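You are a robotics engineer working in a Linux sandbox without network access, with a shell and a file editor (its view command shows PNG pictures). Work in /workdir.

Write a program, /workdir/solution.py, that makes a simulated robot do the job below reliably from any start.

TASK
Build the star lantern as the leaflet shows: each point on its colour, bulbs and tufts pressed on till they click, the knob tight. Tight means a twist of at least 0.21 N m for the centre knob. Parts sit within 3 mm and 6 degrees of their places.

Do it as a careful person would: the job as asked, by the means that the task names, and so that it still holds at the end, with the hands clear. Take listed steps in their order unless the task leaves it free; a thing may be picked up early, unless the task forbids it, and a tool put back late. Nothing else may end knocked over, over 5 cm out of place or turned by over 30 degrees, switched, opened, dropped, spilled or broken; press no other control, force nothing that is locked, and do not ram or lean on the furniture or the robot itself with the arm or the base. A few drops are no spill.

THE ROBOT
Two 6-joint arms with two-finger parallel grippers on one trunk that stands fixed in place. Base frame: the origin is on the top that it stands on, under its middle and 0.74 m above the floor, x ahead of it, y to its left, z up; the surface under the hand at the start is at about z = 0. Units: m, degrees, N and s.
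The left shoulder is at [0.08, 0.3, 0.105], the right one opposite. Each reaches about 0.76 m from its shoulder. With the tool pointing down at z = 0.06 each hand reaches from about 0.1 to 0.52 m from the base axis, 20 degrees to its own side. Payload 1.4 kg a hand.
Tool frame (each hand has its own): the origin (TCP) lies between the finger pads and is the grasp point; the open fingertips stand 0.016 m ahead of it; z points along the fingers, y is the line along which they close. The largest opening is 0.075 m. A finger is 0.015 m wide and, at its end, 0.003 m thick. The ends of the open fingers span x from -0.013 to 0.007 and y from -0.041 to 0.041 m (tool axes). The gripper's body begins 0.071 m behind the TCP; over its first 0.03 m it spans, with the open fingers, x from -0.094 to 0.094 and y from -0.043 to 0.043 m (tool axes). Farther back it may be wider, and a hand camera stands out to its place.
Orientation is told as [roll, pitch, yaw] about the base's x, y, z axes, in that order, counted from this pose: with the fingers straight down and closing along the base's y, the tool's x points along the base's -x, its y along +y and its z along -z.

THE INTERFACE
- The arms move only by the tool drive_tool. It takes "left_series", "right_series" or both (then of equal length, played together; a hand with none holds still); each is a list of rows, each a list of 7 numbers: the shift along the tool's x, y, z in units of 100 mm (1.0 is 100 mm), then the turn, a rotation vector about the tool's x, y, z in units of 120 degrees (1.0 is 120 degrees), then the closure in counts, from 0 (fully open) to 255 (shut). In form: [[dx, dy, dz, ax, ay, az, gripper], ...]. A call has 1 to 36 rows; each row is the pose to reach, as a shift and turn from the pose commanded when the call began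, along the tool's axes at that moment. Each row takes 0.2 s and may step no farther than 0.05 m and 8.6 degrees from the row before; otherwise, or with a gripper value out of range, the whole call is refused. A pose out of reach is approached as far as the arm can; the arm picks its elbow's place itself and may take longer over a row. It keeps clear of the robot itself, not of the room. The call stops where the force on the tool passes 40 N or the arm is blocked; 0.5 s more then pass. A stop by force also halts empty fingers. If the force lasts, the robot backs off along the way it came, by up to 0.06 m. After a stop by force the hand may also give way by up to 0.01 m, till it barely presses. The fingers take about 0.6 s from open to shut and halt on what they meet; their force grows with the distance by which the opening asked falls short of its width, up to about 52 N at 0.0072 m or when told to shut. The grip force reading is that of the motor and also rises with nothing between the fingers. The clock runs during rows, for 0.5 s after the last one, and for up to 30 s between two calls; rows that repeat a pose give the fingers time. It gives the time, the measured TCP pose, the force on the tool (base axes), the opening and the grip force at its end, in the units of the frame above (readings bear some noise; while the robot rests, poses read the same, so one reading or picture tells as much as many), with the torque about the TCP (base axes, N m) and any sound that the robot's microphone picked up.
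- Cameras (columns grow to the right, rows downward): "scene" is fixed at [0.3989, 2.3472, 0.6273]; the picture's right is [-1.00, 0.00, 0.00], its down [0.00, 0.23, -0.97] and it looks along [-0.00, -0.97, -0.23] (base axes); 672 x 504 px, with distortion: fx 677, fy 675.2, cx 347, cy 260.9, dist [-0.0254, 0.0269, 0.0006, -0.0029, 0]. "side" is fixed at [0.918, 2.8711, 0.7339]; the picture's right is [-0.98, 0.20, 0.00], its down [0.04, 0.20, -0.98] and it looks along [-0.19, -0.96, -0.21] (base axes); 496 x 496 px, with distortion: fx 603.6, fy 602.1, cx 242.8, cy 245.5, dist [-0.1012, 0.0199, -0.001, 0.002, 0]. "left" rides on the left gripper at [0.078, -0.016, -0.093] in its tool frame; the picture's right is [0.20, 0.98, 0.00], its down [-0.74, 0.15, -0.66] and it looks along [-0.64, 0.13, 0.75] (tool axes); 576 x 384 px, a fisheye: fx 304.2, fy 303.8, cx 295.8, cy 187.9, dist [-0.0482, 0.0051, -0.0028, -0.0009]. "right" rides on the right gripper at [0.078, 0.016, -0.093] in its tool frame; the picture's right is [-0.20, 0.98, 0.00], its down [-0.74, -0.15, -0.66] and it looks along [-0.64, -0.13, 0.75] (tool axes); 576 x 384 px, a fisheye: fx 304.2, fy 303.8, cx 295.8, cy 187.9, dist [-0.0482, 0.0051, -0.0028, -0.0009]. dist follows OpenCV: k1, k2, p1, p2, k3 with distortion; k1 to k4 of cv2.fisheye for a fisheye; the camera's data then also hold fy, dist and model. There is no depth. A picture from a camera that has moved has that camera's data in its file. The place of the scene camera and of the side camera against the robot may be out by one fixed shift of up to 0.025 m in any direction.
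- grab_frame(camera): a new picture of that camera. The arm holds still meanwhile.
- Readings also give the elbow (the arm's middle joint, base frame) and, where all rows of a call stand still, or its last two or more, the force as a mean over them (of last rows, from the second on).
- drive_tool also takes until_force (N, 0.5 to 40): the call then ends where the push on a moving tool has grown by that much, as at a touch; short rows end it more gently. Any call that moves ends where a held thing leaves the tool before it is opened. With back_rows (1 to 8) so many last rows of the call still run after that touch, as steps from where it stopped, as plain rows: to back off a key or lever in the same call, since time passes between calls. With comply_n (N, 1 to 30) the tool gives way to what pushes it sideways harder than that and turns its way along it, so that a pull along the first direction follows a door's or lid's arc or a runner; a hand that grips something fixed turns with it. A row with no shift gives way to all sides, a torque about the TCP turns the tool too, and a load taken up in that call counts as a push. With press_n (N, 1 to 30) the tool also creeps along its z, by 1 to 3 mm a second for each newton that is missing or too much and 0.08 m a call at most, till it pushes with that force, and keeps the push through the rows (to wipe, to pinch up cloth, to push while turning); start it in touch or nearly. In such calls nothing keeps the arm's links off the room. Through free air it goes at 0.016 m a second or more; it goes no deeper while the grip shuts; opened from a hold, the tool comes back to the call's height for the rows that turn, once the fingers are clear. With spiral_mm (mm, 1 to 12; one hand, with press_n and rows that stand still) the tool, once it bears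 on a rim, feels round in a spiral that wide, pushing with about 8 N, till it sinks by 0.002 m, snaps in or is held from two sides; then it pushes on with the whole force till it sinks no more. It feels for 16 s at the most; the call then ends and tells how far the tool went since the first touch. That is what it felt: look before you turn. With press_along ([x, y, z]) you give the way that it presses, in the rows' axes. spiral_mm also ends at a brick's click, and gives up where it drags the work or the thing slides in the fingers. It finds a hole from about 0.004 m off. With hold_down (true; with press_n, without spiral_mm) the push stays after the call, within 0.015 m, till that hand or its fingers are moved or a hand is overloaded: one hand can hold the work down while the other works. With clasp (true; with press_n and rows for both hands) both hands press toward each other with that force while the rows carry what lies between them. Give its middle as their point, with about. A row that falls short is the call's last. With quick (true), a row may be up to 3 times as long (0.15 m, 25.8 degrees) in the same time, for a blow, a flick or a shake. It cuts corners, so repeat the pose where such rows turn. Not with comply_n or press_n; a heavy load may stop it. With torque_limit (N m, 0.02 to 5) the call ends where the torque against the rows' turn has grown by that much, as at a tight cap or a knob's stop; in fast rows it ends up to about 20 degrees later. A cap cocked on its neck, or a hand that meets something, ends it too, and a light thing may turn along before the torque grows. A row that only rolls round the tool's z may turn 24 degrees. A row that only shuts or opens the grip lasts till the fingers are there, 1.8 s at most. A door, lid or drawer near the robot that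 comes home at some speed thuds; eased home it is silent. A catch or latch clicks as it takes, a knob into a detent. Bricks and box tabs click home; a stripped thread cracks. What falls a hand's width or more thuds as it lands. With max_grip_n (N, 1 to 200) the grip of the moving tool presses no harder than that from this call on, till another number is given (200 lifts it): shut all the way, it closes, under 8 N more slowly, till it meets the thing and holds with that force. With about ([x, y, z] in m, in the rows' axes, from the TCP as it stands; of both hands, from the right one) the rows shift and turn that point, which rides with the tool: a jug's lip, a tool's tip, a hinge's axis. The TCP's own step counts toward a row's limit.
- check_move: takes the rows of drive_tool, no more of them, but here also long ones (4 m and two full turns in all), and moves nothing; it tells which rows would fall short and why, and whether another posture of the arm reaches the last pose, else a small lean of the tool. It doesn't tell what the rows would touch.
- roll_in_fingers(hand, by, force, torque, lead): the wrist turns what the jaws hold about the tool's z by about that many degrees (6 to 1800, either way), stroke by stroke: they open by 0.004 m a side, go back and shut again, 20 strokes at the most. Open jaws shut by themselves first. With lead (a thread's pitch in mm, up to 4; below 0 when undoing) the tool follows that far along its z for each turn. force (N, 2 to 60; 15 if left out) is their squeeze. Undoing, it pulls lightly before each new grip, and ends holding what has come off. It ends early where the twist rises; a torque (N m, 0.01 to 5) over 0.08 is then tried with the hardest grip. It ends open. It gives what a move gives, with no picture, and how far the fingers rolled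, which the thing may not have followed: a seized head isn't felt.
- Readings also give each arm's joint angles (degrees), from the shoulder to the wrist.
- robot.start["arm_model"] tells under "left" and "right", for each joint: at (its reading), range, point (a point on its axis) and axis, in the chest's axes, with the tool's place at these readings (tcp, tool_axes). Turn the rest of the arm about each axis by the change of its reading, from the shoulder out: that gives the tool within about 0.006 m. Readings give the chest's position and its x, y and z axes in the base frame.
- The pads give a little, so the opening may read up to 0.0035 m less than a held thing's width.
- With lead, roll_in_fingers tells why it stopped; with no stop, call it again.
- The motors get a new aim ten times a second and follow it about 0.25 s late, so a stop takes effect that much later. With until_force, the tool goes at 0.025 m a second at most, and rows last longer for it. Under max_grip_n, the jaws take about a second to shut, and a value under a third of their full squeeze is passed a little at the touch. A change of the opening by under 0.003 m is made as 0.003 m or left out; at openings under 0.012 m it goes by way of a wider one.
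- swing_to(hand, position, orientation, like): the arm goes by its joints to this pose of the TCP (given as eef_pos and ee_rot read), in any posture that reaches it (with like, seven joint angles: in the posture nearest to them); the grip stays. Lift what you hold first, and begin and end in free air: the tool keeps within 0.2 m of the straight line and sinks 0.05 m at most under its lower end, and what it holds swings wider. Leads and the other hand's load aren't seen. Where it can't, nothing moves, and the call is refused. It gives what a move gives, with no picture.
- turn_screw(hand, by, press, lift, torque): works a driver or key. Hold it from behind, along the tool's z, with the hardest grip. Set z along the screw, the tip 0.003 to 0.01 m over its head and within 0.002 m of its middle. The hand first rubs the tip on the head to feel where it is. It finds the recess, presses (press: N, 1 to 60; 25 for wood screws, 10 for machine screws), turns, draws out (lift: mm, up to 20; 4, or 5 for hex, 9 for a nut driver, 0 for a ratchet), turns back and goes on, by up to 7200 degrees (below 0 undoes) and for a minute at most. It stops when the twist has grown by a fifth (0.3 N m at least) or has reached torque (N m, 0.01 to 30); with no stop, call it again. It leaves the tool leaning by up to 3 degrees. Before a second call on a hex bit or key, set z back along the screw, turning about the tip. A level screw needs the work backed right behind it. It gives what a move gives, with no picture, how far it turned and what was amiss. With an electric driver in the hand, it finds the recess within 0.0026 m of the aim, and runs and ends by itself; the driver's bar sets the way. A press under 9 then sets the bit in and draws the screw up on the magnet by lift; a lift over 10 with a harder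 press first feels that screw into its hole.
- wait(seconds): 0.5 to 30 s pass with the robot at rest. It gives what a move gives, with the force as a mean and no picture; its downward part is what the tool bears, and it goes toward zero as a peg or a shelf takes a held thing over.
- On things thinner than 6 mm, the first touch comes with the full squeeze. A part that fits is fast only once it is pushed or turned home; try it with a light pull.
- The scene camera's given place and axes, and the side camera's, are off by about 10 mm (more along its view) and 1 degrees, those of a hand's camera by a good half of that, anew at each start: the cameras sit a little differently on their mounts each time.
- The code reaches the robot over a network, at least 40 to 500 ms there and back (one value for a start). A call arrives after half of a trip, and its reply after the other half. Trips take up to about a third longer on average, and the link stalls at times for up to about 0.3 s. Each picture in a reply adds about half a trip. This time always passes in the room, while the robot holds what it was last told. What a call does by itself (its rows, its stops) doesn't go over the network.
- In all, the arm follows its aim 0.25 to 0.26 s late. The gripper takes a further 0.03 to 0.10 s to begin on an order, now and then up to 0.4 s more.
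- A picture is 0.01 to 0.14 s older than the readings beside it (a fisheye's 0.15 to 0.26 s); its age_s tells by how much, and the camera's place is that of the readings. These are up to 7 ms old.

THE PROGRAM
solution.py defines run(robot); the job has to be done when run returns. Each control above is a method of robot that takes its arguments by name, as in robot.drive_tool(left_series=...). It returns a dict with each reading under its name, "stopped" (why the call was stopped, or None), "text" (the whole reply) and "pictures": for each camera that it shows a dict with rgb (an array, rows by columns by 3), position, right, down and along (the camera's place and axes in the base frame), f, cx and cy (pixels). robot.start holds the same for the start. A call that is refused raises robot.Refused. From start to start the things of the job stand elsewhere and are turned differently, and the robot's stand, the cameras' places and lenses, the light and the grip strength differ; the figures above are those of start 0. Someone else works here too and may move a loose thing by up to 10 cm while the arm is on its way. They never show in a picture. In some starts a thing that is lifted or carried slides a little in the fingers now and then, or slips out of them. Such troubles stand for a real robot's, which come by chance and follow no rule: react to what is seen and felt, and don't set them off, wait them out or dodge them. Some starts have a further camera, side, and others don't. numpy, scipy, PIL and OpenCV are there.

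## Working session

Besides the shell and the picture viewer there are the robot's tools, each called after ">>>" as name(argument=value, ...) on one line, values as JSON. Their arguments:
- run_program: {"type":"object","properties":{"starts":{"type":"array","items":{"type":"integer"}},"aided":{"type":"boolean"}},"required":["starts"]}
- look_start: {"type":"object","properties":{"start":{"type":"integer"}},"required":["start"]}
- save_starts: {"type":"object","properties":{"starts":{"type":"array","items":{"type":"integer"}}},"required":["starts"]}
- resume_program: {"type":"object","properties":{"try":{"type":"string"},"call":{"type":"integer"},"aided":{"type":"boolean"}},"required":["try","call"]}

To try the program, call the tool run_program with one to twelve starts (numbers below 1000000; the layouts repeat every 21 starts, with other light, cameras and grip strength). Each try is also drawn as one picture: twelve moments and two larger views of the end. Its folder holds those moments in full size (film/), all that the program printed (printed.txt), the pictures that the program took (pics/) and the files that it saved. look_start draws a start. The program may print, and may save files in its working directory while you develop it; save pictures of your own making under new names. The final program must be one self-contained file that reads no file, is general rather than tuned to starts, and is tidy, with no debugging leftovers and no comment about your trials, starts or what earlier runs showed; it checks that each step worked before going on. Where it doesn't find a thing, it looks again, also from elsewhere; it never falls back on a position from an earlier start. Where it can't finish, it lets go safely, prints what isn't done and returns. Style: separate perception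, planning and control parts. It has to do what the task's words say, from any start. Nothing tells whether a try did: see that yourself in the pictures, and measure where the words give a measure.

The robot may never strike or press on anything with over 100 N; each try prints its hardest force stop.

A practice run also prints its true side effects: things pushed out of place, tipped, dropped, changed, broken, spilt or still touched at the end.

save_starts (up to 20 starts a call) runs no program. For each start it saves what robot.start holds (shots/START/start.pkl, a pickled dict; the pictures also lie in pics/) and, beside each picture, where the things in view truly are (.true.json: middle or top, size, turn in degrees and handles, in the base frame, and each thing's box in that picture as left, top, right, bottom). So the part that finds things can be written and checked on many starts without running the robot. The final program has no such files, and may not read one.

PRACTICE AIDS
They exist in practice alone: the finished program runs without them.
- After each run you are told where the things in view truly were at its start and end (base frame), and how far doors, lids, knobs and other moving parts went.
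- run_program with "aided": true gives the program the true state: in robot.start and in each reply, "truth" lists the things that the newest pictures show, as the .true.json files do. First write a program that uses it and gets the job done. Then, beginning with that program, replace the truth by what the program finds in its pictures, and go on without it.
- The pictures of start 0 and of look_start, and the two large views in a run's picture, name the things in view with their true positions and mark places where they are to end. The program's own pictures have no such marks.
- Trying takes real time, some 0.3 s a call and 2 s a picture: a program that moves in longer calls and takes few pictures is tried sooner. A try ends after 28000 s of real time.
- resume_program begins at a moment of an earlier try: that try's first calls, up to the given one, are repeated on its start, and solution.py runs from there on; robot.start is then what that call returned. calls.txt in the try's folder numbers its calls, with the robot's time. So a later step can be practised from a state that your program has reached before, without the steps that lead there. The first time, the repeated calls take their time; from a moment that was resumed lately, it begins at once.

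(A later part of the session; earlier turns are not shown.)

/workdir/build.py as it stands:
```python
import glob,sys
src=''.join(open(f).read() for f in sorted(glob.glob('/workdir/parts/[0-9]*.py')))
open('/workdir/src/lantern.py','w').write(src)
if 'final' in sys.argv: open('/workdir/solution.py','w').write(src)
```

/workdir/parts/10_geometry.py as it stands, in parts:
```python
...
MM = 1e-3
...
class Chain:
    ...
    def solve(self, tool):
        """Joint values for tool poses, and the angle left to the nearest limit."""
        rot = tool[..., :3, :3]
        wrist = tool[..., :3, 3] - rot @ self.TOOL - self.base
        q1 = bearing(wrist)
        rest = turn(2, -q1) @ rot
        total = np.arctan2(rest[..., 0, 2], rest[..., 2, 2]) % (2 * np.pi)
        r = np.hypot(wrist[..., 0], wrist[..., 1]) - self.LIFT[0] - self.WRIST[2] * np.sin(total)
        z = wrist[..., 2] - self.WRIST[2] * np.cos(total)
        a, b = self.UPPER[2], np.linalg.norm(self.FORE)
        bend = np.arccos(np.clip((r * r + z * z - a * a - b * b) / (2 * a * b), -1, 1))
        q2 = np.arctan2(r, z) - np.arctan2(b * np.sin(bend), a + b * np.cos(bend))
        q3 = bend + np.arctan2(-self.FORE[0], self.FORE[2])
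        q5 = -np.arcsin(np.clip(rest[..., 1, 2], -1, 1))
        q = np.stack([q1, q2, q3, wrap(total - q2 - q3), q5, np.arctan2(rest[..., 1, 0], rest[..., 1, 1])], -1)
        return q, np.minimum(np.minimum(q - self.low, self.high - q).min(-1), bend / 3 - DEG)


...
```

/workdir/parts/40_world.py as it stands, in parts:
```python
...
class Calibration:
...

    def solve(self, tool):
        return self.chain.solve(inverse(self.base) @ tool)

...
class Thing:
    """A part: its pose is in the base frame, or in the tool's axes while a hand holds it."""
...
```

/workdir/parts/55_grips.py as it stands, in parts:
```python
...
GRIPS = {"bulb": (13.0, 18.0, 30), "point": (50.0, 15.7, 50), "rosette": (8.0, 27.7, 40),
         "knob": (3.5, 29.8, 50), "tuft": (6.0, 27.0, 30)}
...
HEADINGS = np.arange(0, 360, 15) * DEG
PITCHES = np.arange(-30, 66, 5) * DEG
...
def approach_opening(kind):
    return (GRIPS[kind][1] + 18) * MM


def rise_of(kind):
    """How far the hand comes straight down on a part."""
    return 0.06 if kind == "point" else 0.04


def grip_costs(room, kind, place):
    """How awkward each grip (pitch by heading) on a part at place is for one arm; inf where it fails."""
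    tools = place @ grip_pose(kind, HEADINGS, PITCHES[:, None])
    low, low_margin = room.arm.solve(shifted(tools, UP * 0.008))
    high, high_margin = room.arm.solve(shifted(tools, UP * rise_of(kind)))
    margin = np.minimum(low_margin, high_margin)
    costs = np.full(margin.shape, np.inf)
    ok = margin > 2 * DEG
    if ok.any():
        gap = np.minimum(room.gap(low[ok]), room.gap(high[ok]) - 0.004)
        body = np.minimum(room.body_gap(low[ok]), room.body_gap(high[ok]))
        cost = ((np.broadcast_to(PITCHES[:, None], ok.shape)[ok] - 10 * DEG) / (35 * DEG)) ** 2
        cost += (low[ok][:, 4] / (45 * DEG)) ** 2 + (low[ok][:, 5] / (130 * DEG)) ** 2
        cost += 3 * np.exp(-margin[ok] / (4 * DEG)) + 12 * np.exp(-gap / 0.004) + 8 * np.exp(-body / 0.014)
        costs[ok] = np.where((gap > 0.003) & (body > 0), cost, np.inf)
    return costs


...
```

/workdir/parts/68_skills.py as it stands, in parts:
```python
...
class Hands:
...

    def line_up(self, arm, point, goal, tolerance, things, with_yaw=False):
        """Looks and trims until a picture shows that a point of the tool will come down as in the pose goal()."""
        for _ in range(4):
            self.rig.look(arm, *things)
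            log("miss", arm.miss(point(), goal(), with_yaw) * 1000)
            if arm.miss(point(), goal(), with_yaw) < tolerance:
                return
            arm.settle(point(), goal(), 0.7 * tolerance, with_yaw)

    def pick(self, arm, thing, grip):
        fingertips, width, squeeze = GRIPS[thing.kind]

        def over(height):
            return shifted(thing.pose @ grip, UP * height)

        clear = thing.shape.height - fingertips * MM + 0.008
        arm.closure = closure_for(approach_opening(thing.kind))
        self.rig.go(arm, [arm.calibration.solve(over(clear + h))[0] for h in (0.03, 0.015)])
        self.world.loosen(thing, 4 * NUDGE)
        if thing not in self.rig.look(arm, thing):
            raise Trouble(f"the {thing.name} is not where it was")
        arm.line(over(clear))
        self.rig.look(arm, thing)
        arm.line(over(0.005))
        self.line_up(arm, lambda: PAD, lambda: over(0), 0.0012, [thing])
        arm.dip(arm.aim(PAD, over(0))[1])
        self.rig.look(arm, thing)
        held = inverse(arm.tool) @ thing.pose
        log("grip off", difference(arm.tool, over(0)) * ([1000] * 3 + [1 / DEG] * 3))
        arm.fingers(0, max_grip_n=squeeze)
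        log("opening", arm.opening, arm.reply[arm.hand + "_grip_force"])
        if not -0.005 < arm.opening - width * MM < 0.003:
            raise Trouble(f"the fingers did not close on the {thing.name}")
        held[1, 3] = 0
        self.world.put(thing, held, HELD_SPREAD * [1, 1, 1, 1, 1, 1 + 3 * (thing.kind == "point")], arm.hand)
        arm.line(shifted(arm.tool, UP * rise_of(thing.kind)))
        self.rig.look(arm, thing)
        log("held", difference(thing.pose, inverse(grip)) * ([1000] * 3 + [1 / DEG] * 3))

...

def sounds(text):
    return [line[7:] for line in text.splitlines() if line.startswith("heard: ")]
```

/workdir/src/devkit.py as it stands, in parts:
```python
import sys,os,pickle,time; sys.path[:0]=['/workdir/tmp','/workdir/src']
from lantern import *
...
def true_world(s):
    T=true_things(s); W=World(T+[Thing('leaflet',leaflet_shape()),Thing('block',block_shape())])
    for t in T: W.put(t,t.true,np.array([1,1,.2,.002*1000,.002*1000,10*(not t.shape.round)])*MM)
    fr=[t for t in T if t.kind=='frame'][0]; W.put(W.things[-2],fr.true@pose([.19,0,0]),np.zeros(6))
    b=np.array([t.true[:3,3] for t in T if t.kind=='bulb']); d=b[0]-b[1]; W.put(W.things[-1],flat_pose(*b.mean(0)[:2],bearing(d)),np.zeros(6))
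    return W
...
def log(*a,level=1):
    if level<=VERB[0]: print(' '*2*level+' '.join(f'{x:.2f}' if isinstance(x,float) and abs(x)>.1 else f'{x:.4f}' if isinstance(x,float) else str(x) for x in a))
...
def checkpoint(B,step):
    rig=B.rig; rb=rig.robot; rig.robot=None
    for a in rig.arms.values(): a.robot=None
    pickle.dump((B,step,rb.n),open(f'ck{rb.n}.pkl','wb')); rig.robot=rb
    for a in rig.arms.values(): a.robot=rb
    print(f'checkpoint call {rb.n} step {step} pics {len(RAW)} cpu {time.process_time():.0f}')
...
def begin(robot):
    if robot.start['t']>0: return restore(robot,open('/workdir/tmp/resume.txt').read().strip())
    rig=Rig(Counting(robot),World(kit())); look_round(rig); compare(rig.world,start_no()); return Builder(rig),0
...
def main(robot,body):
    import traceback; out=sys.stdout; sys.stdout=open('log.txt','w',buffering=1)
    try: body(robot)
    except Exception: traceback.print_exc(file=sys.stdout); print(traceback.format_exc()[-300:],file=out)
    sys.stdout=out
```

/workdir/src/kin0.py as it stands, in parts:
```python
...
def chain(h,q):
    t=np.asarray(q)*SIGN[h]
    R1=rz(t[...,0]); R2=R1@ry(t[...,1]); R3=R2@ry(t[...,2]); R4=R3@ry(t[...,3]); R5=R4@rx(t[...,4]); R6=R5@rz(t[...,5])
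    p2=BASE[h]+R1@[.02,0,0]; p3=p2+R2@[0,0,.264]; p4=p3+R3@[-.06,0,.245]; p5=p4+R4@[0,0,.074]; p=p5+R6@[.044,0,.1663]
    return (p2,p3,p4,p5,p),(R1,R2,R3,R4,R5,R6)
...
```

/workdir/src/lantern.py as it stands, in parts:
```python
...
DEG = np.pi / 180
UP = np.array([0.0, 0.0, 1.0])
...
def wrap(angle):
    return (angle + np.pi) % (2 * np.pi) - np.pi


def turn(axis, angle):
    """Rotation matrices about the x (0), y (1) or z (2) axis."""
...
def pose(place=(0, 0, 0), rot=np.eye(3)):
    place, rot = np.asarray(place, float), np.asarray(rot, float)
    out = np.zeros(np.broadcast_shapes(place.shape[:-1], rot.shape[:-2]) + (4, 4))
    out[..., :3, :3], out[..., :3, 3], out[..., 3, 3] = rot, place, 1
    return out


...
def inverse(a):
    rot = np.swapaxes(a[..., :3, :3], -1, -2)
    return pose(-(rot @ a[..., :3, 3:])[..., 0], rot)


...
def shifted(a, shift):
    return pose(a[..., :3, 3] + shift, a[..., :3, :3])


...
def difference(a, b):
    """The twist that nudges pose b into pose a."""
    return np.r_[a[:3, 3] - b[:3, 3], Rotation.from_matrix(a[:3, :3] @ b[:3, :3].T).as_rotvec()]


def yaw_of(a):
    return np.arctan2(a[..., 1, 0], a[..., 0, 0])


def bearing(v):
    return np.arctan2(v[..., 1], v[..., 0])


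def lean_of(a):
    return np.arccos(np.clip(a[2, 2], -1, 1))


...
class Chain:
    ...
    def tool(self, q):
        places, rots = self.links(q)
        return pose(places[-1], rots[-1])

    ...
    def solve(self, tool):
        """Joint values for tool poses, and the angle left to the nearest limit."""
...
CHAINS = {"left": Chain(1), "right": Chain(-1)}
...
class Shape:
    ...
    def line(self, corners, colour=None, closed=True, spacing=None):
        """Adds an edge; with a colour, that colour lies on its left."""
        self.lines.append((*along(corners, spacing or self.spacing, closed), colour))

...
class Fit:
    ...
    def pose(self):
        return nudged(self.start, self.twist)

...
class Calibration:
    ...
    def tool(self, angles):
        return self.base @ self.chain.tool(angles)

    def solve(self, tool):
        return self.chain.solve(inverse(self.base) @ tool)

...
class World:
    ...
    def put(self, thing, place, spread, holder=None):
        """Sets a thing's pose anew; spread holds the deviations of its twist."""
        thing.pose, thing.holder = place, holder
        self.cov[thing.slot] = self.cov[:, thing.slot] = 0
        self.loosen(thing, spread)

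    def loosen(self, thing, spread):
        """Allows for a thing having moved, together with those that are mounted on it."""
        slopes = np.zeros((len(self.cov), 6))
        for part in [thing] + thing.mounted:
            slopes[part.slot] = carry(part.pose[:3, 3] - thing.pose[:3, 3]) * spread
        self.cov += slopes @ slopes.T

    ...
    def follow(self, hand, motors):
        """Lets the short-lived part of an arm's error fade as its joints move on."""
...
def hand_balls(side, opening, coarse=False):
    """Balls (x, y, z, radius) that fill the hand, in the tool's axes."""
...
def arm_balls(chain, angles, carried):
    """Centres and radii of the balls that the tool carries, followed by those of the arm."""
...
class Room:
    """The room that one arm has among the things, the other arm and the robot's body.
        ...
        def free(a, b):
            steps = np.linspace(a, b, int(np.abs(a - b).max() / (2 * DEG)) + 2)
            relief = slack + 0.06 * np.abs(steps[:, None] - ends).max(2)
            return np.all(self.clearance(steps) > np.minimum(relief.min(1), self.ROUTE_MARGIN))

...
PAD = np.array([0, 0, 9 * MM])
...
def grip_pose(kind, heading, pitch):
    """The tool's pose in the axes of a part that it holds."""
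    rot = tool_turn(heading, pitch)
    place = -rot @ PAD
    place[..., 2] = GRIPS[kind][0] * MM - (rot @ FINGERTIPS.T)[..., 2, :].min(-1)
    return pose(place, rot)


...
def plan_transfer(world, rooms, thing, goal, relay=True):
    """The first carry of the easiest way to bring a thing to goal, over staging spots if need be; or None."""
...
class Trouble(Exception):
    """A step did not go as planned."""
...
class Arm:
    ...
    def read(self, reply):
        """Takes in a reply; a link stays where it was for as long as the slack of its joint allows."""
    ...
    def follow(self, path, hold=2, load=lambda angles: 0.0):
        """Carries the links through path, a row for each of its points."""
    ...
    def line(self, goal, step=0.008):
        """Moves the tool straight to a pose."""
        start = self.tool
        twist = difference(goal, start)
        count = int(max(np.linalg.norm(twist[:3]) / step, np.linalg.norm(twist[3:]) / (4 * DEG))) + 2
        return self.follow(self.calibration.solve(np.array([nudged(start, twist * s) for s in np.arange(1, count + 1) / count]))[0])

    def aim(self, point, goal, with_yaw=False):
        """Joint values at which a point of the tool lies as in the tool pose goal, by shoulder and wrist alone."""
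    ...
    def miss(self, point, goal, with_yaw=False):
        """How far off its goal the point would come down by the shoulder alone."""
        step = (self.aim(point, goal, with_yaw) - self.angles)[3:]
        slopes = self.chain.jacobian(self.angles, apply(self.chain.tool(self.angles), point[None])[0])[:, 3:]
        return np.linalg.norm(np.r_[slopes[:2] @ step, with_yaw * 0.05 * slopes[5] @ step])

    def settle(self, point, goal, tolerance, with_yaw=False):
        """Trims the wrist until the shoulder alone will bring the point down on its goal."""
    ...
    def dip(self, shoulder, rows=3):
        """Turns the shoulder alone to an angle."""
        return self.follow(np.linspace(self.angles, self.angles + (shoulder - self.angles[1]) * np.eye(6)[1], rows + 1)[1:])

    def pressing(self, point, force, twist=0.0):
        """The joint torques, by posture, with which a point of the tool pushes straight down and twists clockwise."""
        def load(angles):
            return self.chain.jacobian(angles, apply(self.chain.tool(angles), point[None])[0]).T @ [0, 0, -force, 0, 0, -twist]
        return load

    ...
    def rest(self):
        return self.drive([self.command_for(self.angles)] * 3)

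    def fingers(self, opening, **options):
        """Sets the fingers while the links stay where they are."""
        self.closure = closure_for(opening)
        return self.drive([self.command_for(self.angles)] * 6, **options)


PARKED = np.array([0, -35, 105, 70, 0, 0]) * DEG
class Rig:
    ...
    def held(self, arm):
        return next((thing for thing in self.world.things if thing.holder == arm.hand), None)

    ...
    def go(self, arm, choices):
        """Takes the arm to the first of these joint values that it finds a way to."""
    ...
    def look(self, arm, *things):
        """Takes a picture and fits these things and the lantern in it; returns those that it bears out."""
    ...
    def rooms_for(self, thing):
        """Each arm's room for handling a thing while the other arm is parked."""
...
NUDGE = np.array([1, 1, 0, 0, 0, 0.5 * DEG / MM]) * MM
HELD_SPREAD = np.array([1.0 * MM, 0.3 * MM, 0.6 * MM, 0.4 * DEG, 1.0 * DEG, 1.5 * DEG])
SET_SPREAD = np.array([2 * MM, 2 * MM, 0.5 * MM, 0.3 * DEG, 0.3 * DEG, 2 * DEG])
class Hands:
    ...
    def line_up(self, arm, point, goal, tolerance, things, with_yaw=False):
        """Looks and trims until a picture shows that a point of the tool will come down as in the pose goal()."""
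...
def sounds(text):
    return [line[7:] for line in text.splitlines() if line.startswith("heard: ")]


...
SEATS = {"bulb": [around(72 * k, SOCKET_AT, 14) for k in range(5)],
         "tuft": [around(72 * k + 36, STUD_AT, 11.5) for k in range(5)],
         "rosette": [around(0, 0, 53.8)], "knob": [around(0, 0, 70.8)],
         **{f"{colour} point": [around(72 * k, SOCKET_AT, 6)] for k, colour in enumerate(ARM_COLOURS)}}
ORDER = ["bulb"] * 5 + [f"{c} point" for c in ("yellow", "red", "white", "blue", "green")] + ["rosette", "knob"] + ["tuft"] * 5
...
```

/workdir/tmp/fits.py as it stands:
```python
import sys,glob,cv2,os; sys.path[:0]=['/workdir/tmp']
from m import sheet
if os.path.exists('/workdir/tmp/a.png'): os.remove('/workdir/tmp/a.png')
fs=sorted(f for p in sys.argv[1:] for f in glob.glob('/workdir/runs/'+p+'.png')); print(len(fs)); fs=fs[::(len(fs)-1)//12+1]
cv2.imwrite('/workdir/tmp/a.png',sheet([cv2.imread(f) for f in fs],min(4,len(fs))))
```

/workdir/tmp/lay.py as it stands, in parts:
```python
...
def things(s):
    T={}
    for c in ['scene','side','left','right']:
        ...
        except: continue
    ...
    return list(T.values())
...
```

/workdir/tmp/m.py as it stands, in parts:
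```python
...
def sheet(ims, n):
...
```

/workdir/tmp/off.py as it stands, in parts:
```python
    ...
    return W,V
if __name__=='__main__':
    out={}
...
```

```bash
cd /workdir && cat > solution.py <<'E'
import sys; sys.path[:0]=['/workdir/src']
from devkit import *
def body(robot):
    B,step=begin(robot); rig=B.rig; W=B.world; a=rig.arms['left']; k=[t for t in W.things if t.kind=='knob'][0]; fr=B.frame
    heading=bearing(a.tool[:3,2]); pitch=np.pi-lean_of(a.tool); total=0
    def grip(h): return pose(k.pose[:3,3])@grip_pose('knob',heading+h,pitch)@pose()
    def turned(T0,c,ang): return pose(c)@pose(rot=turn(2,ang))@pose(-c)@T0
    for stroke in range(18):
        a.rest(); W.put(k,pose((a.tool@k.pose)[:3,3]),SET_SPREAD*[.5,.5,1,0,0,0]); a.fingers(.044); h0=wrap(bearing(a.tool[:3,2])-heading)
        a.follow(a.calibration.solve(np.array([shifted(grip(x),UP*.006) for x in np.linspace(h0,70*DEG,26)[1:]]))[0]); W.loosen(fr,NUDGE)
        B.hands.line_up(a,lambda:PAD,lambda:grip(70*DEG),.001,[fr,k]); a.dip(a.aim(PAD,shifted(grip(70*DEG),UP*.002))[1]); held=inverse(a.tool)@k.pose
        print('knob',(inverse(fr.pose)@k.pose)[:3,3]*1000,'frame yaw',yaw_of(fr.pose)/DEG,'dz',difference(a.tool,grip(70*DEG))[:3]*1000)
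        a.fingers(0,max_grip_n=50); W.put(k,held,HELD_SPREAD,'left'); tip=held[:3,3]; T0=a.tool; c=(T0@held)[:3,3]; size=20 if total>1200*DEG else 80
        if total>1200*DEG: checkpoint(B,12)
        for n in range(160//size):
            a0=wrap(yaw_of(a.tool@inverse(T0))); path=a.calibration.solve(np.array([turned(T0,c,a0-x*DEG) for x in np.arange(5,size+1,5)]))[0]; a.heard=''
            a.follow(path,hold=3,load=a.pressing(tip,8)); d=wrap(a0-yaw_of(a.tool@inverse(T0))); total+=d; r=a.reply
            tz=r['left_wrist_torque'][2]+np.cross((a.tool[:3,3]-(a.tool@k.pose)[:3,3]),r['left_wrist_force'])[2]
            print(f' {total/DEG:.0f}:{d/DEG:.1f} tz{tz:.2f}',*sounds(a.heard),end='')
            if tz>.55 or d<(size-4)*DEG: checkpoint(B,12); rig.look(a,fr); print(yaw_of(fr.pose)/DEG); return
        print()
def run(robot): main(robot,body)
E
```

```text
(no output)
```

>>> resume_program(try="018_start0", call=562)

```text
start 0: the program ran to its end; ended at 1680 s after 505 calls; force stops 0; side effects: parol knob is still touched; picture: runs/020_start0/film.png
truly, at the start (base frame, m): star frame middle [0.471, 0.162, 0.039], turned -129.0 degrees; red star point middle [0.639, 0.358, 0.032], turned 45.0 degrees; yellow star point middle [0.35, -0.033, 0.032], turned -42.0 degrees; green star point middle [0.718, 0.282, 0.032], turned 49.0 degrees; blue star point middle [0.531, 0.47, 0.032], turned 47.0 degrees; white star point middle [0.303, -0.145, 0.032], turned -48.0 degrees; centre rosette middle [0.194, -0.241, 0.009], turned -152.0 degrees; lantern bulb middle [0.236, 0.254, 0.022], turned -132.0 degrees; lantern bulb middle [0.208, 0.222, 0.022], turned -132.0 degrees; lantern bulb middle [0.18, 0.191, 0.022], turned -132.0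 degrees; lantern bulb middle [0.152, 0.16, 0.022], turned -132.0 degrees; lantern bulb middle [0.125, 0.128, 0.022], turned -132.0 degrees; tinsel tuft middle [0.264, 0.083, 0.014], turned -130.0 degrees; tinsel tuft middle [0.208, 0.046, 0.014], turned -111.0 degrees; tinsel tuft middle [0.239, -0.028, 0.014], turned -138.0 degrees; tinsel tuft middle [0.182, -0.13, 0.014], turned -134.0 degrees
truly, at the end (base frame, m): star frame middle [0.52, 0.134, 0.039], turned -128.0 degrees; red star point middle [0.582, 0.086, 0.038], turned -38.0 degrees; yellow star point middle [0.486, 0.058, 0.038], turned -110.0 degrees; green star point middle [0.43, 0.142, 0.038], turned 178.0 degrees; blue star point middle [0.491, 0.219, 0.038], turned 106.0 degrees; white star point middle [0.585, 0.187, 0.038], turned 34.0 degrees; centre rosette middle [0.515, 0.138, 0.062], turned -99.0 degrees; tinsel tuft middle [0.264, 0.083, 0.014], turned -130.0 degrees; tinsel tuft middle [0.208, 0.046, 0.014], turned -111.0 degrees; tinsel tuft middle [0.239, -0.028, 0.014], turned -138.0 degrees; tinsel tuft middle [0.182, -0.13, 0.014], turned -134.0 degrees; tinsel tuft middle [0.151, -0.003, 0.014], turned -150.0 degrees; centre knob middle [0.515, 0.138, 0.083], turned 104.0 degrees; lantern leaflet middle [0.76, -0.02, 0.133], turned -134.0 degrees; bulb block middle [0.182, 0.19, 0.008], turned -132.0 degrees
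```

```bash
cd /workdir && grep -v "fit #\|trim\|miss" runs/020_start0/log.txt | cut -c1-200; grep "good0" runs/020_start0/log.txt | cut -c1-100 | head
```

```text
knob [-0.78  0.37 77.37] frame yaw -37.84089301721999 dz [ 6.33 -2.08  1.4 ]
 79:78.7 tz0.24 158:78.9 tz0.18
knob [ 6.99  2.19 75.81] frame yaw -37.931599945550516 dz [-0.15  0.99  1.49]
 237:79.7 tz0.16 317:79.3 tz0.13
knob [-0.91  1.26 75.26] frame yaw -38.12813607167185 dz [ 6.14 -2.37  1.58]
 396:79.2 tz0.22 475:79.2 tz0.14
knob [ 6.71  2.76 74.65] frame yaw -38.03854803272846 dz [-0.25  0.49 -1.57]
 555:79.5 tz0.16 634:79.2 tz0.15
knob [-0.58  0.77 74.74] frame yaw -38.108685913832616 dz [ 6.46 -2.73  1.78]
 713:79.1 tz0.21 792:78.9 tz0.16
knob [ 6.5   3.89 73.59] frame yaw -38.26087604493695 dz [-0.24  0.96  0.59]
 871:79.7 tz0.15 951:79.4 tz0.14
knob [-0.27  0.55 73.59] frame yaw -38.29355372709574 dz [ 6.96 -3.06  0.51]
 1030:79.0 tz0.23 1109:79.1 tz0.21
knob [ 1.07  1.18 72.69] frame yaw -37.439806785646674 dz [8.09 1.32 1.38]
 1188:79.2 tz0.21 1267:79.4 tz0.10
knob [15.57  4.42 71.58] frame yaw -37.439806785646674 dz [28.1  -7.28 -3.01]
checkpoint call 1061 step 12 pics 32 cpu 19
 1287:19.1 tz0.31 1305:18.1 tz0.39 1322:17.4 tz0.41 1339:17.4 tz0.53 1357:17.7 tz0.56checkpoint call 1066 step 12 pics 32 cpu 19
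-37.439806785646674
   fit #4 knob good0 m0.42 t0.68 n71 [ 1.23 -0.21  1.57 -0.58 -0.74 -1.39]
   fit #5 knob good0 m0.39 t0.68 n72 [-0.46 -1.11  4.51 -0.12 -0.49 -1.29]
   fit #10 knob good0 m0.43 t0.73 n60 [ 1.61 -2.56  7.74  1.52  0.95 -0.99]
   fit #11 knob good0 m0.38 t0.61 n71 [ 0.45  0.14 -2.49 -0.71  0.04  0.33]
   fit #16 knob good0 m0.34 t0.64 n71 [ 0.38  0.53 -0.41 -0.06 -0.39 -0.89]
   fit #17 knob good0 m0.32 t0.62 n71 [ 0.21 -0.25  1.6   0.81 -0.03  0.06]
   fit #18 knob good0 m0.42 t0.56 n71 [ 0.66  0.13  1.17  0.3  -0.44 -1.33]
   fit #19 knob good0 m0.38 t0.64 n66 [ 1.67 -0.45  2.16 -0.36 -0.66 -1.59]
   fit #24 frame good0 m0.46 t0.70 n111 [-1.4  -1.1  -1.79  0.06 -0.34  0.15]
   fit #25 frame good0 m0.43 t0.70 n106 [-0.47 -0.47 -1.04  0.02 -0.01 -0.03]
```

```bash
cd /workdir; head -34 runs/020_start0/log.txt | cut -c1-130; python tmp/fits.py '020_start0/fit_00*'
```

```text
   fit #0 frame good1 m0.79 t0.70 n124 [-0.81  0.37  0.7  -0.03  0.24 -0.17]
   fit #0 green point good1 m0.91 t0.62 n165 [-0.57 -0.99  0.97 -0.29  0.24 -0.03]
   fit #0 knob good1 m0.93 t0.69 n57 [-0.03  0.9  -0.19  3.77  0.29 -0.53]
  miss 6.68
    trim [1.5  0.15 0.  ] [-0.06 -0.01  0.08 -0.   -0.03 -0.07]
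    trim [1.46 0.   0.  ] [ 0.   -0.1   0.19 -0.04 -0.01 -0.  ]
    trim [1.34 0.   0.  ] [ 0.   -0.   -0.02  0.   -0.    0.  ]
    trim [1.35 0.   0.  ] [0. 0. 0. 0. 0. 0.]
    trim [1.35 0.   0.  ] [0. 0. 0. 0. 0. 0.]
    trim [1.35 0.   0.  ] [0. 0. 0. 0. 0. 0.]
    trim [1.35 0.   0.  ] [0. 0. 0. 0. 0. 0.]
    trim [1.35 0.   0.  ] [0. 0. 0. 0. 0. 0.]
    trim [1.35 0.   0.  ] [0. 0. 0. 0. 0. 0.]
    trim [1.35 0.   0.  ] [0. 0. 0. 0. 0. 0.]
    trim [1.35 0.   0.  ] [0. 0. 0. 0. 0. 0.]
    trim [1.35 0.   0.  ] [0. 0. 0. 0. 0. 0.]
    trim [1.35 0.   0.  ] [ 0.   -0.   -0.03  0.   -0.   -0.  ]
    trim [1.37 0.   0.  ] [0. 0. 0. 0. 0. 0.]
   fit #1 frame good1 m0.86 t0.70 n119 [ 0.18 -0.07  0.08 -0.    0.01  0.01]
   fit #1 green point good1 m0.92 t0.63 n166 [ 0.06 -0.81  0.52 -0.25  0.11  0.03]
   fit #1 knob good1 m0.93 t0.69 n57 [ 0.52  0.12 -0.43  3.27 -0.25 -0.69]
  miss 6.41
    trim [1.44 0.   0.  ] [0. 0. 0. 0. 0. 0.]
    trim [1.44 0.   0.  ] [-0.    0.    0.01 -0.01 -0.01  0.07]
    trim [1.43 0.   0.  ] [-0.01  0.11 -0.22  0.17 -0.   -0.02]
    trim [1.44 0.   0.  ] [0. 0. 0. 0. 0. 0.]
    trim [1.44 0.   0.  ] [0. 0. 0. 0. 0. 0.]
    trim [1.44 0.   0.  ] [0. 0. 0. 0. 0. 0.]
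    trim [1.44 0.   0.  ] [0. 0. 0. 0. 0. 0.]
    trim [1.44 0.   0.  ] [ 0.    0.   -0.03  0.03 -0.   -0.  ]
    trim [1.43 0.   0.  ] [0. 0. 0. 0. 0. 0.]
    trim [1.43 0.   0.  ] [0. 0. 0. 0. 0. 0.]
    trim [1.43 0.   0.  ] [0. 0. 0. 0. 0. 0.]
    trim [1.43 0.   0.  ] [0. 0. 0. 0. 0. 0.]
2
```

View /workdir/tmp/a.png

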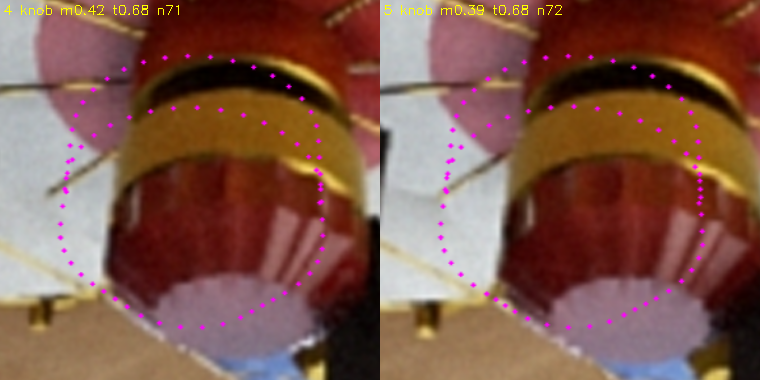

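```bash
cd /workdir
python - <<'E'
p='/workdir/parts/10_geometry.py'; s=open(p).read()
s=s.replace('''    def solve(self, tool):
        """Joint values for tool poses, and the angle left to the nearest limit."""''','''    def solve(self, tool, offset=0.0):
        """Joint values for tool poses, and the angle left to the nearest limit of motors that read less by offset."""''')
s=s.replace("np.minimum(q - self.low, self.high - q).min(-1), bend / 3 - DEG)","np.minimum(q - offset - self.low, self.high - q + offset).min(-1) - DEG, bend / 3 - DEG)")
open(p,'w').write(s)
p='/workdir/parts/40_world.py'; s=open(p).read()
s=s.replace("return self.chain.solve(inverse(self.base) @ tool)","return self.chain.solve(inverse(self.base) @ tool, self.errors[self.OFFSET])")
open(p,'w').write(s)
p='/workdir/parts/55_grips.py'; s=open(p).read()
s=s.replace("ok = margin > 2 * DEG","ok = margin > 2.5 * DEG")
s=s.replace('''def grip_costs(room, kind, place):
    """How awkward each grip (pitch by heading) on a part at place is for one arm; inf where it fails."""''','''def grip_costs(room, kind, place, rise=None):
    """How awkward each grip (pitch by heading) on a part at place is for one arm; inf where it fails."""''')
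s=s.replace("UP * rise_of(kind)))","UP * (rise or rise_of(kind))))")
s+='''

def plan_stroke(room, knob):
    """The pitch, first heading and clockwise sweep of the best stroke for turning a knob; or None."""
    costs = grip_costs(room, knob.kind, pose(knob.pose[:3, 3]), rise=0.015)
    best = None
    for pitch, row in zip(PITCHES, costs):
        for first in range(len(HEADINGS)):
            run = list(itertools.takewhile(lambda cost: cost < 6.5, np.roll(row[::-1], first + 1)[:14]))
            worth = len(run) - 1.5 * np.mean(run) if len(run) > 2 else -np.inf
            if worth > (best[0] if best else -np.inf):
                best = worth, pitch, HEADINGS[first], (len(run) - 1) * HEADINGS[1]
    return best and best[1:]
'''
open(p,'w').write(s)
p='/workdir/parts/68_skills.py'; s=open(p).read()
a=s.index("    def line_up"); b=s.index("    def pick")
s=s[:a]+'''    def line_up(self, arm, point, goal, tolerance, things, with_yaw=False):
        """Looks and trims until a picture shows that a point of the tool will come down as in the pose goal()."""
        for slack in (1, 1, 1.5, 2, 3):
            self.rig.look(arm, *things)
            log("miss", arm.miss(point(), goal(), with_yaw) * 1000)
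            if arm.miss(point(), goal(), with_yaw) < slack * tolerance:
                return
            arm.settle(point(), goal(), 0.7 * tolerance, with_yaw)
        raise Trouble("the hand does not line up")

'''+s[b:]
s=s.replace('''

def sounds(text):''','''
    def stroke(self, arm, knob, angle, press):
        """Turns the held knob clockwise while pressing on it; returns how far it went."""
        start, tip = arm.tool, knob.pose[:3, 3]
        centre = (start @ knob.pose)[:3, 3]
        turns = -np.linspace(0, angle, int(angle / (5 * DEG)) + 2)[1:]
        arm.follow(arm.calibration.solve(pose(centre, turn(2, turns)) @ pose(-centre) @ start)[0], 3, arm.pressing(tip, press))
        return wrap(-yaw_of(arm.tool @ inverse(start)) - angle) + angle

    def regrip(self, arm, knob, heading, pitch):
        """Lets go of the knob, turns back round it and takes it again."""
        def at(angle, height=0.0):
            return pose(self.frame.pose[:3, 3] * [1, 1, 0] + UP * (knob.pose[2, 3] + height)) @ grip_pose("knob", angle, pitch)

        arm.rest()
        self.world.put(knob, pose(self.frame.pose[:3, 3] * [1, 1, 0] + UP * (arm.tool @ knob.pose)[2, 3]), NUDGE + [0, 0, 0.7 * MM, 0, 0, 0])
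        arm.fingers(approach_opening("knob"))
        if abs(np.pi - lean_of(arm.tool) - abs(pitch)) > 3 * DEG:
            arm.line(shifted(arm.tool, UP * 0.025))
            self.rig.go(arm, [arm.calibration.solve(at(heading, 0.025))[0]])
            arm.line(at(heading, 0.006))
        else:
            now = bearing(arm.tool[:3, 1]) - np.pi / 2
            angles = np.linspace(heading - (heading - now + 0.5) % (2 * np.pi) + 0.5, heading, 30)[1:]
            arm.follow(arm.calibration.solve(np.array([at(angle, 0.006) for angle in angles]))[0])
        self.world.loosen(self.frame, NUDGE)
        self.line_up(arm, lambda: PAD, lambda: at(heading), 0.001, [self.frame, knob])
        arm.dip(arm.aim(PAD, at(heading, 0.002))[1])
        log("knob", (inverse(self.frame.pose) @ knob.pose)[:3, 3] * 1000, "yaw", yaw_of(self.frame.pose) / DEG, self.frame.pose[:2, 3] * 1000, "dz", difference(arm.tool, at(heading))[:3] * 1000)
        held = inverse(arm.tool) @ knob.pose
        arm.fingers(0, max_grip_n=GRIPS["knob"][2])
        self.world.put(knob, held, HELD_SPREAD, arm.hand)


def sounds(text):''')
open(p,'w').write(s)
E
python build.py
cat > solution.py <<'E'
import sys; sys.path[:0]=['/workdir/src']
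from devkit import *
def body(robot):
    B,step=begin(robot); rig=B.rig; W=B.world; a=rig.arms['left']; k=[t for t in W.things if t.kind=='knob'][0]; fr=B.frame; H=B.hands
    total=H.stroke(a,k,50*DEG,6); tk=Thing('knob',k.shape); tk.pose=a.tool@k.pose
    pitch,heading,sweep=plan_stroke(rig.rooms_for(k)['left'],tk); print(pitch/DEG,heading/DEG,sweep/DEG)
    for stroke in range(18):
        H.regrip(a,k,heading,pitch); size=15*DEG if total>1350*DEG else sweep
        if total>1350*DEG: checkpoint(B,12)
        for n in range(round(sweep/size)):
            a.heard=''; d=H.stroke(a,k,size,8); total+=d; r=a.reply
            tz=r['left_wrist_torque'][2]+np.cross((a.tool[:3,3]-(a.tool@k.pose)[:3,3]),r['left_wrist_force'])[2]
            print(f' {total/DEG:.0f}:{d/DEG:.1f} tz{tz:.2f}',*sounds(a.heard),end='')
            if tz>.6 or d<size-4*DEG: checkpoint(B,12); W.loosen(fr,5*NUDGE); rig.look(a,fr); print(yaw_of(fr.pose)/DEG); return
        print()
def run(robot): main(robot,body)
E
```

```text
(no output)
```

>>> resume_program(try="018_start0", call=562)

```text
start 0: the program ran to its end; ended at 1255 s after 128 calls; force stops 0; side effects: parol knob is still touched; picture: runs/021_start0/film.png
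truly, at the start (base frame, m): star frame middle [0.471, 0.162, 0.039], turned -129.0 degrees; red star point middle [0.639, 0.358, 0.032], turned 45.0 degrees; yellow star point middle [0.35, -0.033, 0.032], turned -42.0 degrees; green star point middle [0.718, 0.282, 0.032], turned 49.0 degrees; blue star point middle [0.531, 0.47, 0.032], turned 47.0 degrees; white star point middle [0.303, -0.145, 0.032], turned -48.0 degrees; centre rosette middle [0.194, -0.241, 0.009], turned -152.0 degrees; lantern bulb middle [0.236, 0.254, 0.022], turned -132.0 degrees; lantern bulb middle [0.208, 0.222, 0.022], turned -132.0 degrees; lantern bulb middle [0.18, 0.191, 0.022], turned -132.0 degrees; lantern bulb middle [0.152, 0.16, 0.022], turned -132.0 degrees; lantern bulb middle [0.125, 0.128, 0.022], turned -132.0 degrees; tinsel tuft middle [0.264, 0.083, 0.014], turned -130.0 degrees; tinsel tuft middle [0.208, 0.046, 0.014], turned -111.0 degrees; tinsel tuft middle [0.239, -0.028, 0.014], turned -138.0 degrees; tinsel tuft middle [0.182, -0.13, 0.014], turned -134.0 degrees
truly, at the end (base frame, m): star frame middle [0.47, 0.162, 0.039], turned -129.0 degrees; red star point middle [0.531, 0.112, 0.038], turned -39.0 degrees; yellow star point middle [0.434, 0.086, 0.038], turned -111.0 degrees; green star point middle [0.38, 0.17, 0.038], turned 177.0 degrees; blue star point middle [0.443, 0.246, 0.038], turned 105.0 degrees; white star point middle [0.536, 0.212, 0.038], turned 33.0 degrees; centre rosette middle [0.465, 0.166, 0.062], turned -100.0 degrees; tinsel tuft middle [0.264, 0.083, 0.014], turned -130.0 degrees; tinsel tuft middle [0.208, 0.046, 0.014], turned -111.0 degrees; tinsel tuft middle [0.239, -0.028, 0.014], turned -138.0 degrees;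 tinsel tuft middle [0.182, -0.13, 0.014], turned -134.0 degrees; tinsel tuft middle [0.151, -0.003, 0.014], turned -150.0 degrees; centre knob middle [0.465, 0.166, 0.081], turned -142.0 degrees; bulb block middle [0.182, 0.19, 0.008], turned -132.0 degrees; lantern leaflet middle [0.76, -0.02, 0.133], turned -134.0 degrees
```

```bash
cd /workdir && grep -v "fit #\|trim\|miss" runs/021_start0/log.txt | cut -c1-260; grep "good0" runs/021_start0/log.txt | cut -c1-100 | head -5; grep -c trim runs/021_start0/log.txt
```

```text
20.0 59.99999999999999 149.99999999999997
  knob [-0.62  0.81 77.06] yaw -38.11 [464.45 173.73] dz [0.3  0.19 2.35]
 199:149.6 tz0.12
  knob [-0.47  0.81 76.41] yaw -38.04 [464.55 173.38] dz [-0.42  0.36 -0.15]
 349:149.2 tz0.13
  knob [-0.58  0.87 75.6 ] yaw -38.10 [464.54 173.3 ] dz [-0.41  0.42  2.12]
 498:149.4 tz0.14
  knob [-0.48  1.04 75.22] yaw -38.12 [464.03 173.  ] dz [ 0.72 -0.07  0.7 ]
 647:149.5 tz0.12
  knob [-0.37  0.63 74.85] yaw -38.10 [464.17 172.95] dz [ 0.41 -0.33 -1.33]
 797:149.1 tz0.08
  knob [-0.63  1.22 73.99] yaw -38.17 [464.08 172.45] dz [-0.02  0.06 -0.62]
 946:149.3 tz0.14
  knob [-0.41  0.87 73.71] yaw -38.19 [464.01 172.35] dz [ 0.14 -0.42 -1.09]
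 1095:149.6 tz0.12
  knob [-0.37  0.63 73.52] yaw -38.15 [464.17 172.36] dz [-0.35 -0.4   2.15]
 1245:149.3 tz0.17
  knob [-0.32  0.37 73.23] yaw -38.22 [464.18 172.57] dz [0.51 0.04 0.14]
 1394:149.2 tz0.17
  knob [-0.4   0.74 72.37] yaw -38.18 [464.3  172.29] dz [-0.13  0.68  0.42]
checkpoint call 632 step 12 pics 10 cpu 6
 1409:15.0 tz0.17 1424:15.0 tz0.14 1439:14.6 tz0.18 1453:14.9 tz0.14 1468:14.7 tz0.13 1483:15.1 tz0.17 1498:14.9 tz0.16 1513:14.5 tz0.17 1528:14.9 tz0.14 1542:14.5 tz0.17
  knob [-0.45  0.74 71.9 ] yaw -38.17 [464.15 172.02] dz [0.25 0.49 2.03]
checkpoint call 648 step 12 pics 11 cpu 6
 1557:14.7 tz0.18 1571:14.5 tz0.16 1586:14.8 tz0.18 1601:14.9 tz0.17 1616:14.6 tz0.14 1630:14.7 tz0.14 1645:14.8 tz0.15 1660:14.9 tz0.16 1675:14.7 tz0.14 1689:14.8 tz0.14
  knob [-0.49  0.93 71.04] yaw -38.15 [463.95 171.89] dz [-0.03 -0.22 -0.03]
checkpoint call 664 step 12 pics 12 cpu 7
 1704:14.8 tz0.17 1719:14.5 tz0.17 1734:15.2 tz0.18 1749:14.6 tz0.16 1763:14.8 tz0.13 1778:14.8 tz0.16 1793:14.7 tz0.14 1808:14.7 tz0.18 1822:14.6 tz0.16 1837:14.4 tz0.15
  knob [-0.46  0.81 70.53] yaw -38.15 [463.91 172.  ] dz [-0.27 -0.2   2.01]
checkpoint call 680 step 12 pics 13 cpu 7
 1852:15.1 tz0.05 1866:14.7 tz0.17 1881:14.9 tz0.14 1896:14.8 tz0.15 1911:14.9 tz0.13 1925:14.4 tz0.23 1939:13.4 tz0.40 1952:12.8 tz0.52 1963:11.7 tz0.72checkpoint call 689 step 12 pics 13 cpu 7
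-38.25440067444811
0
```

```bash
cd /workdir
cat > tmp/sim.py <<'E'
import sys; sys.path[:0]=['/workdir/src']
from devkit import *
def rooms(W,t):
    return {h:Room(W,h,approach_opening(t.kind),arm_balls(CHAINS[o],PARKED,hand_balls(CHAINS[o].side,0,True)),None,[t]) for h,o in (('left','right'),('right','left'))}
def world(s):
    W=true_world(s); fr=[t for t in W.things if t.kind=='frame'][0]; W.things[-2].pose=fr.pose@pose([.2,0,0])
    for t in W.things: t.home=t.pose[:3,3]
    return W,fr
if __name__=='__main__':
  for s in map(int,sys.argv[1:]) if len(sys.argv)>1 else range(21):
    W,fr=world(s); out=[]; free={n:list(v) for n,v in SEATS.items()}; done=[]; last={}; t0=time.time()
    for name in ORDER:
        c=[t for t in W.things if t.name==name and t not in done]
        if not c:
            if name not in last: last[name]=[t for t in W.things if t.kind=='tuft'][0].pose@pose([-.03,.03,0])
            t=Thing(name,globals()[name+'_shape']()); t.pose=last[name]; W.things.append(t)
        else: t=c[0]
        last[name]=t.pose; goal=fr.pose@free[name].pop(0); txt=name[:3]
        for _ in range(4):
            tr=plan_transfer(W,rooms(W,t),t,goal)
            if tr is None: txt+=' XXX'; break
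            txt+=f' {tr.hand[0]}{180-lean_of(tr.grip)/DEG:.0f}/{tr.cost:.0f}'; t.pose=tr.target
            if tr.final: break
        t.pose=goal; done.append(t); out.append(txt)
    print(s,'|'.join(out).replace('bul ','').replace('tuf ',''),f'{time.time()-t0:.0f}s')
E
python tmp/sim.py
```

```text
0 l20/2|l15/2|l10/2|l10/2|l10/2|yel l20/1|red l35/2|whi l25/1|blu l20/1|gre l55/8 l15/1|ros l45/3|kno l15/1|l30/3|l15/1|l15/1|l15/1|l25/1 6s
1 r20/2|r30/3|r35/3|r20/2|r20/2|yel r20/1|red XXX|whi r10/5 r35/2|blu l65/10 l40/2|gre r65/10 l25/1|ros r25/2|kno r25/2|r25/2|l50/7|l20/1|r15/1|r15/1 14s
2 l20/2|l15/2|l10/2|l10/2|l30/3|yel l20/1|red l40/2|whi l25/1|blu l25/1|gre l60/8 l15/1|ros l50/4|kno l15/1|l30/3|l15/1|l15/1|l10/1|l20/1 8s
3 l20/2|l15/2|l15/2|l15/2|l5/4|yel l20/1|red l40/3|whi l20/1|blu l25/1|gre l65/10 l20/1|ros l50/4|kno l15/1|l30/5|l15/1|l10/1|l10/1|l20/1 16s
4 l20/3|l15/3|l10/3|l10/2|l10/2|yel l20/1|red l40/3|whi l25/1|blu l15/1|gre l60/8 l15/1|ros l35/1|kno l15/1|l40/5|l20/1|l15/1|l10/1|l20/1 15s
5 l15/2|l15/1|l15/2|l10/2|l10/2|yel l20/1|red l15/0|whi l35/2|blu l10/0|gre l25/4 l10/1|ros l35/2|kno l10/2|l15/1|l15/1|l10/2|l15/1|l15/1 7s
6 l20/2|l15/2|l10/2|l10/2|l25/3|yel l30/2|red l40/3|whi l20/1|blu l15/1|gre l60/9 l10/1|ros l40/2|kno l15/2|l30/3|l15/1|l15/1|l10/1|l20/1 6s
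7 l15/2|l15/2|l15/2|l15/2|l15/2|yel l20/1|red l35/2|whi l25/1|blu l30/2|gre l60/8 l20/1|ros l40/2|kno l15/1|l30/2|l15/1|l15/1|l10/1|l20/1 6s
8 l15/2|l15/2|l15/2|l15/2|l5/3|yel l20/1|red l35/2|whi l30/1|blu l25/1|gre l55/9 l20/1|ros l45/2|kno l15/2|l25/1|l15/1|l15/1|l15/1|l15/1 7s
9 r30/2|r40/4|l35/3|l25/2|l25/2|yel r25/1|red XXX|whi l15/5 r45/3|blu l65/12 l40/3|gre XXX|ros l35/2|kno r35/3|r35/2|XXX|l25/1|l10/1|r15/1 15sTraceback (most recent call last):
  File "/workdir/tmp/sim.py", line 11, in <module>
    W,fr=world(s); out=[]; free={n:list(v) for n,v in SEATS.items()}; done=[]; last={}; t0=time.time()
         ~~~~~^^^
  File "/workdir/tmp/sim.py", line 6, in world
    W=true_world(s); fr=[t for t in W.things if t.kind=='frame'][0]; W.things[-2].pose=fr.pose@pose([.2,0,0])
  File "/workdir/src/devkit.py", line 30, in true_world
    b=np.array([t.true[:3,3] for t in T if t.kind=='bulb']); d=b[0]-b[1]; W.put(W.things[-1],flat_pose(*b.mean(0)[:2],bearing(d)),np.zeros(6))
                                                               ~^^^
IndexError: index 0 is out of bounds for axis 0 with size 0
```

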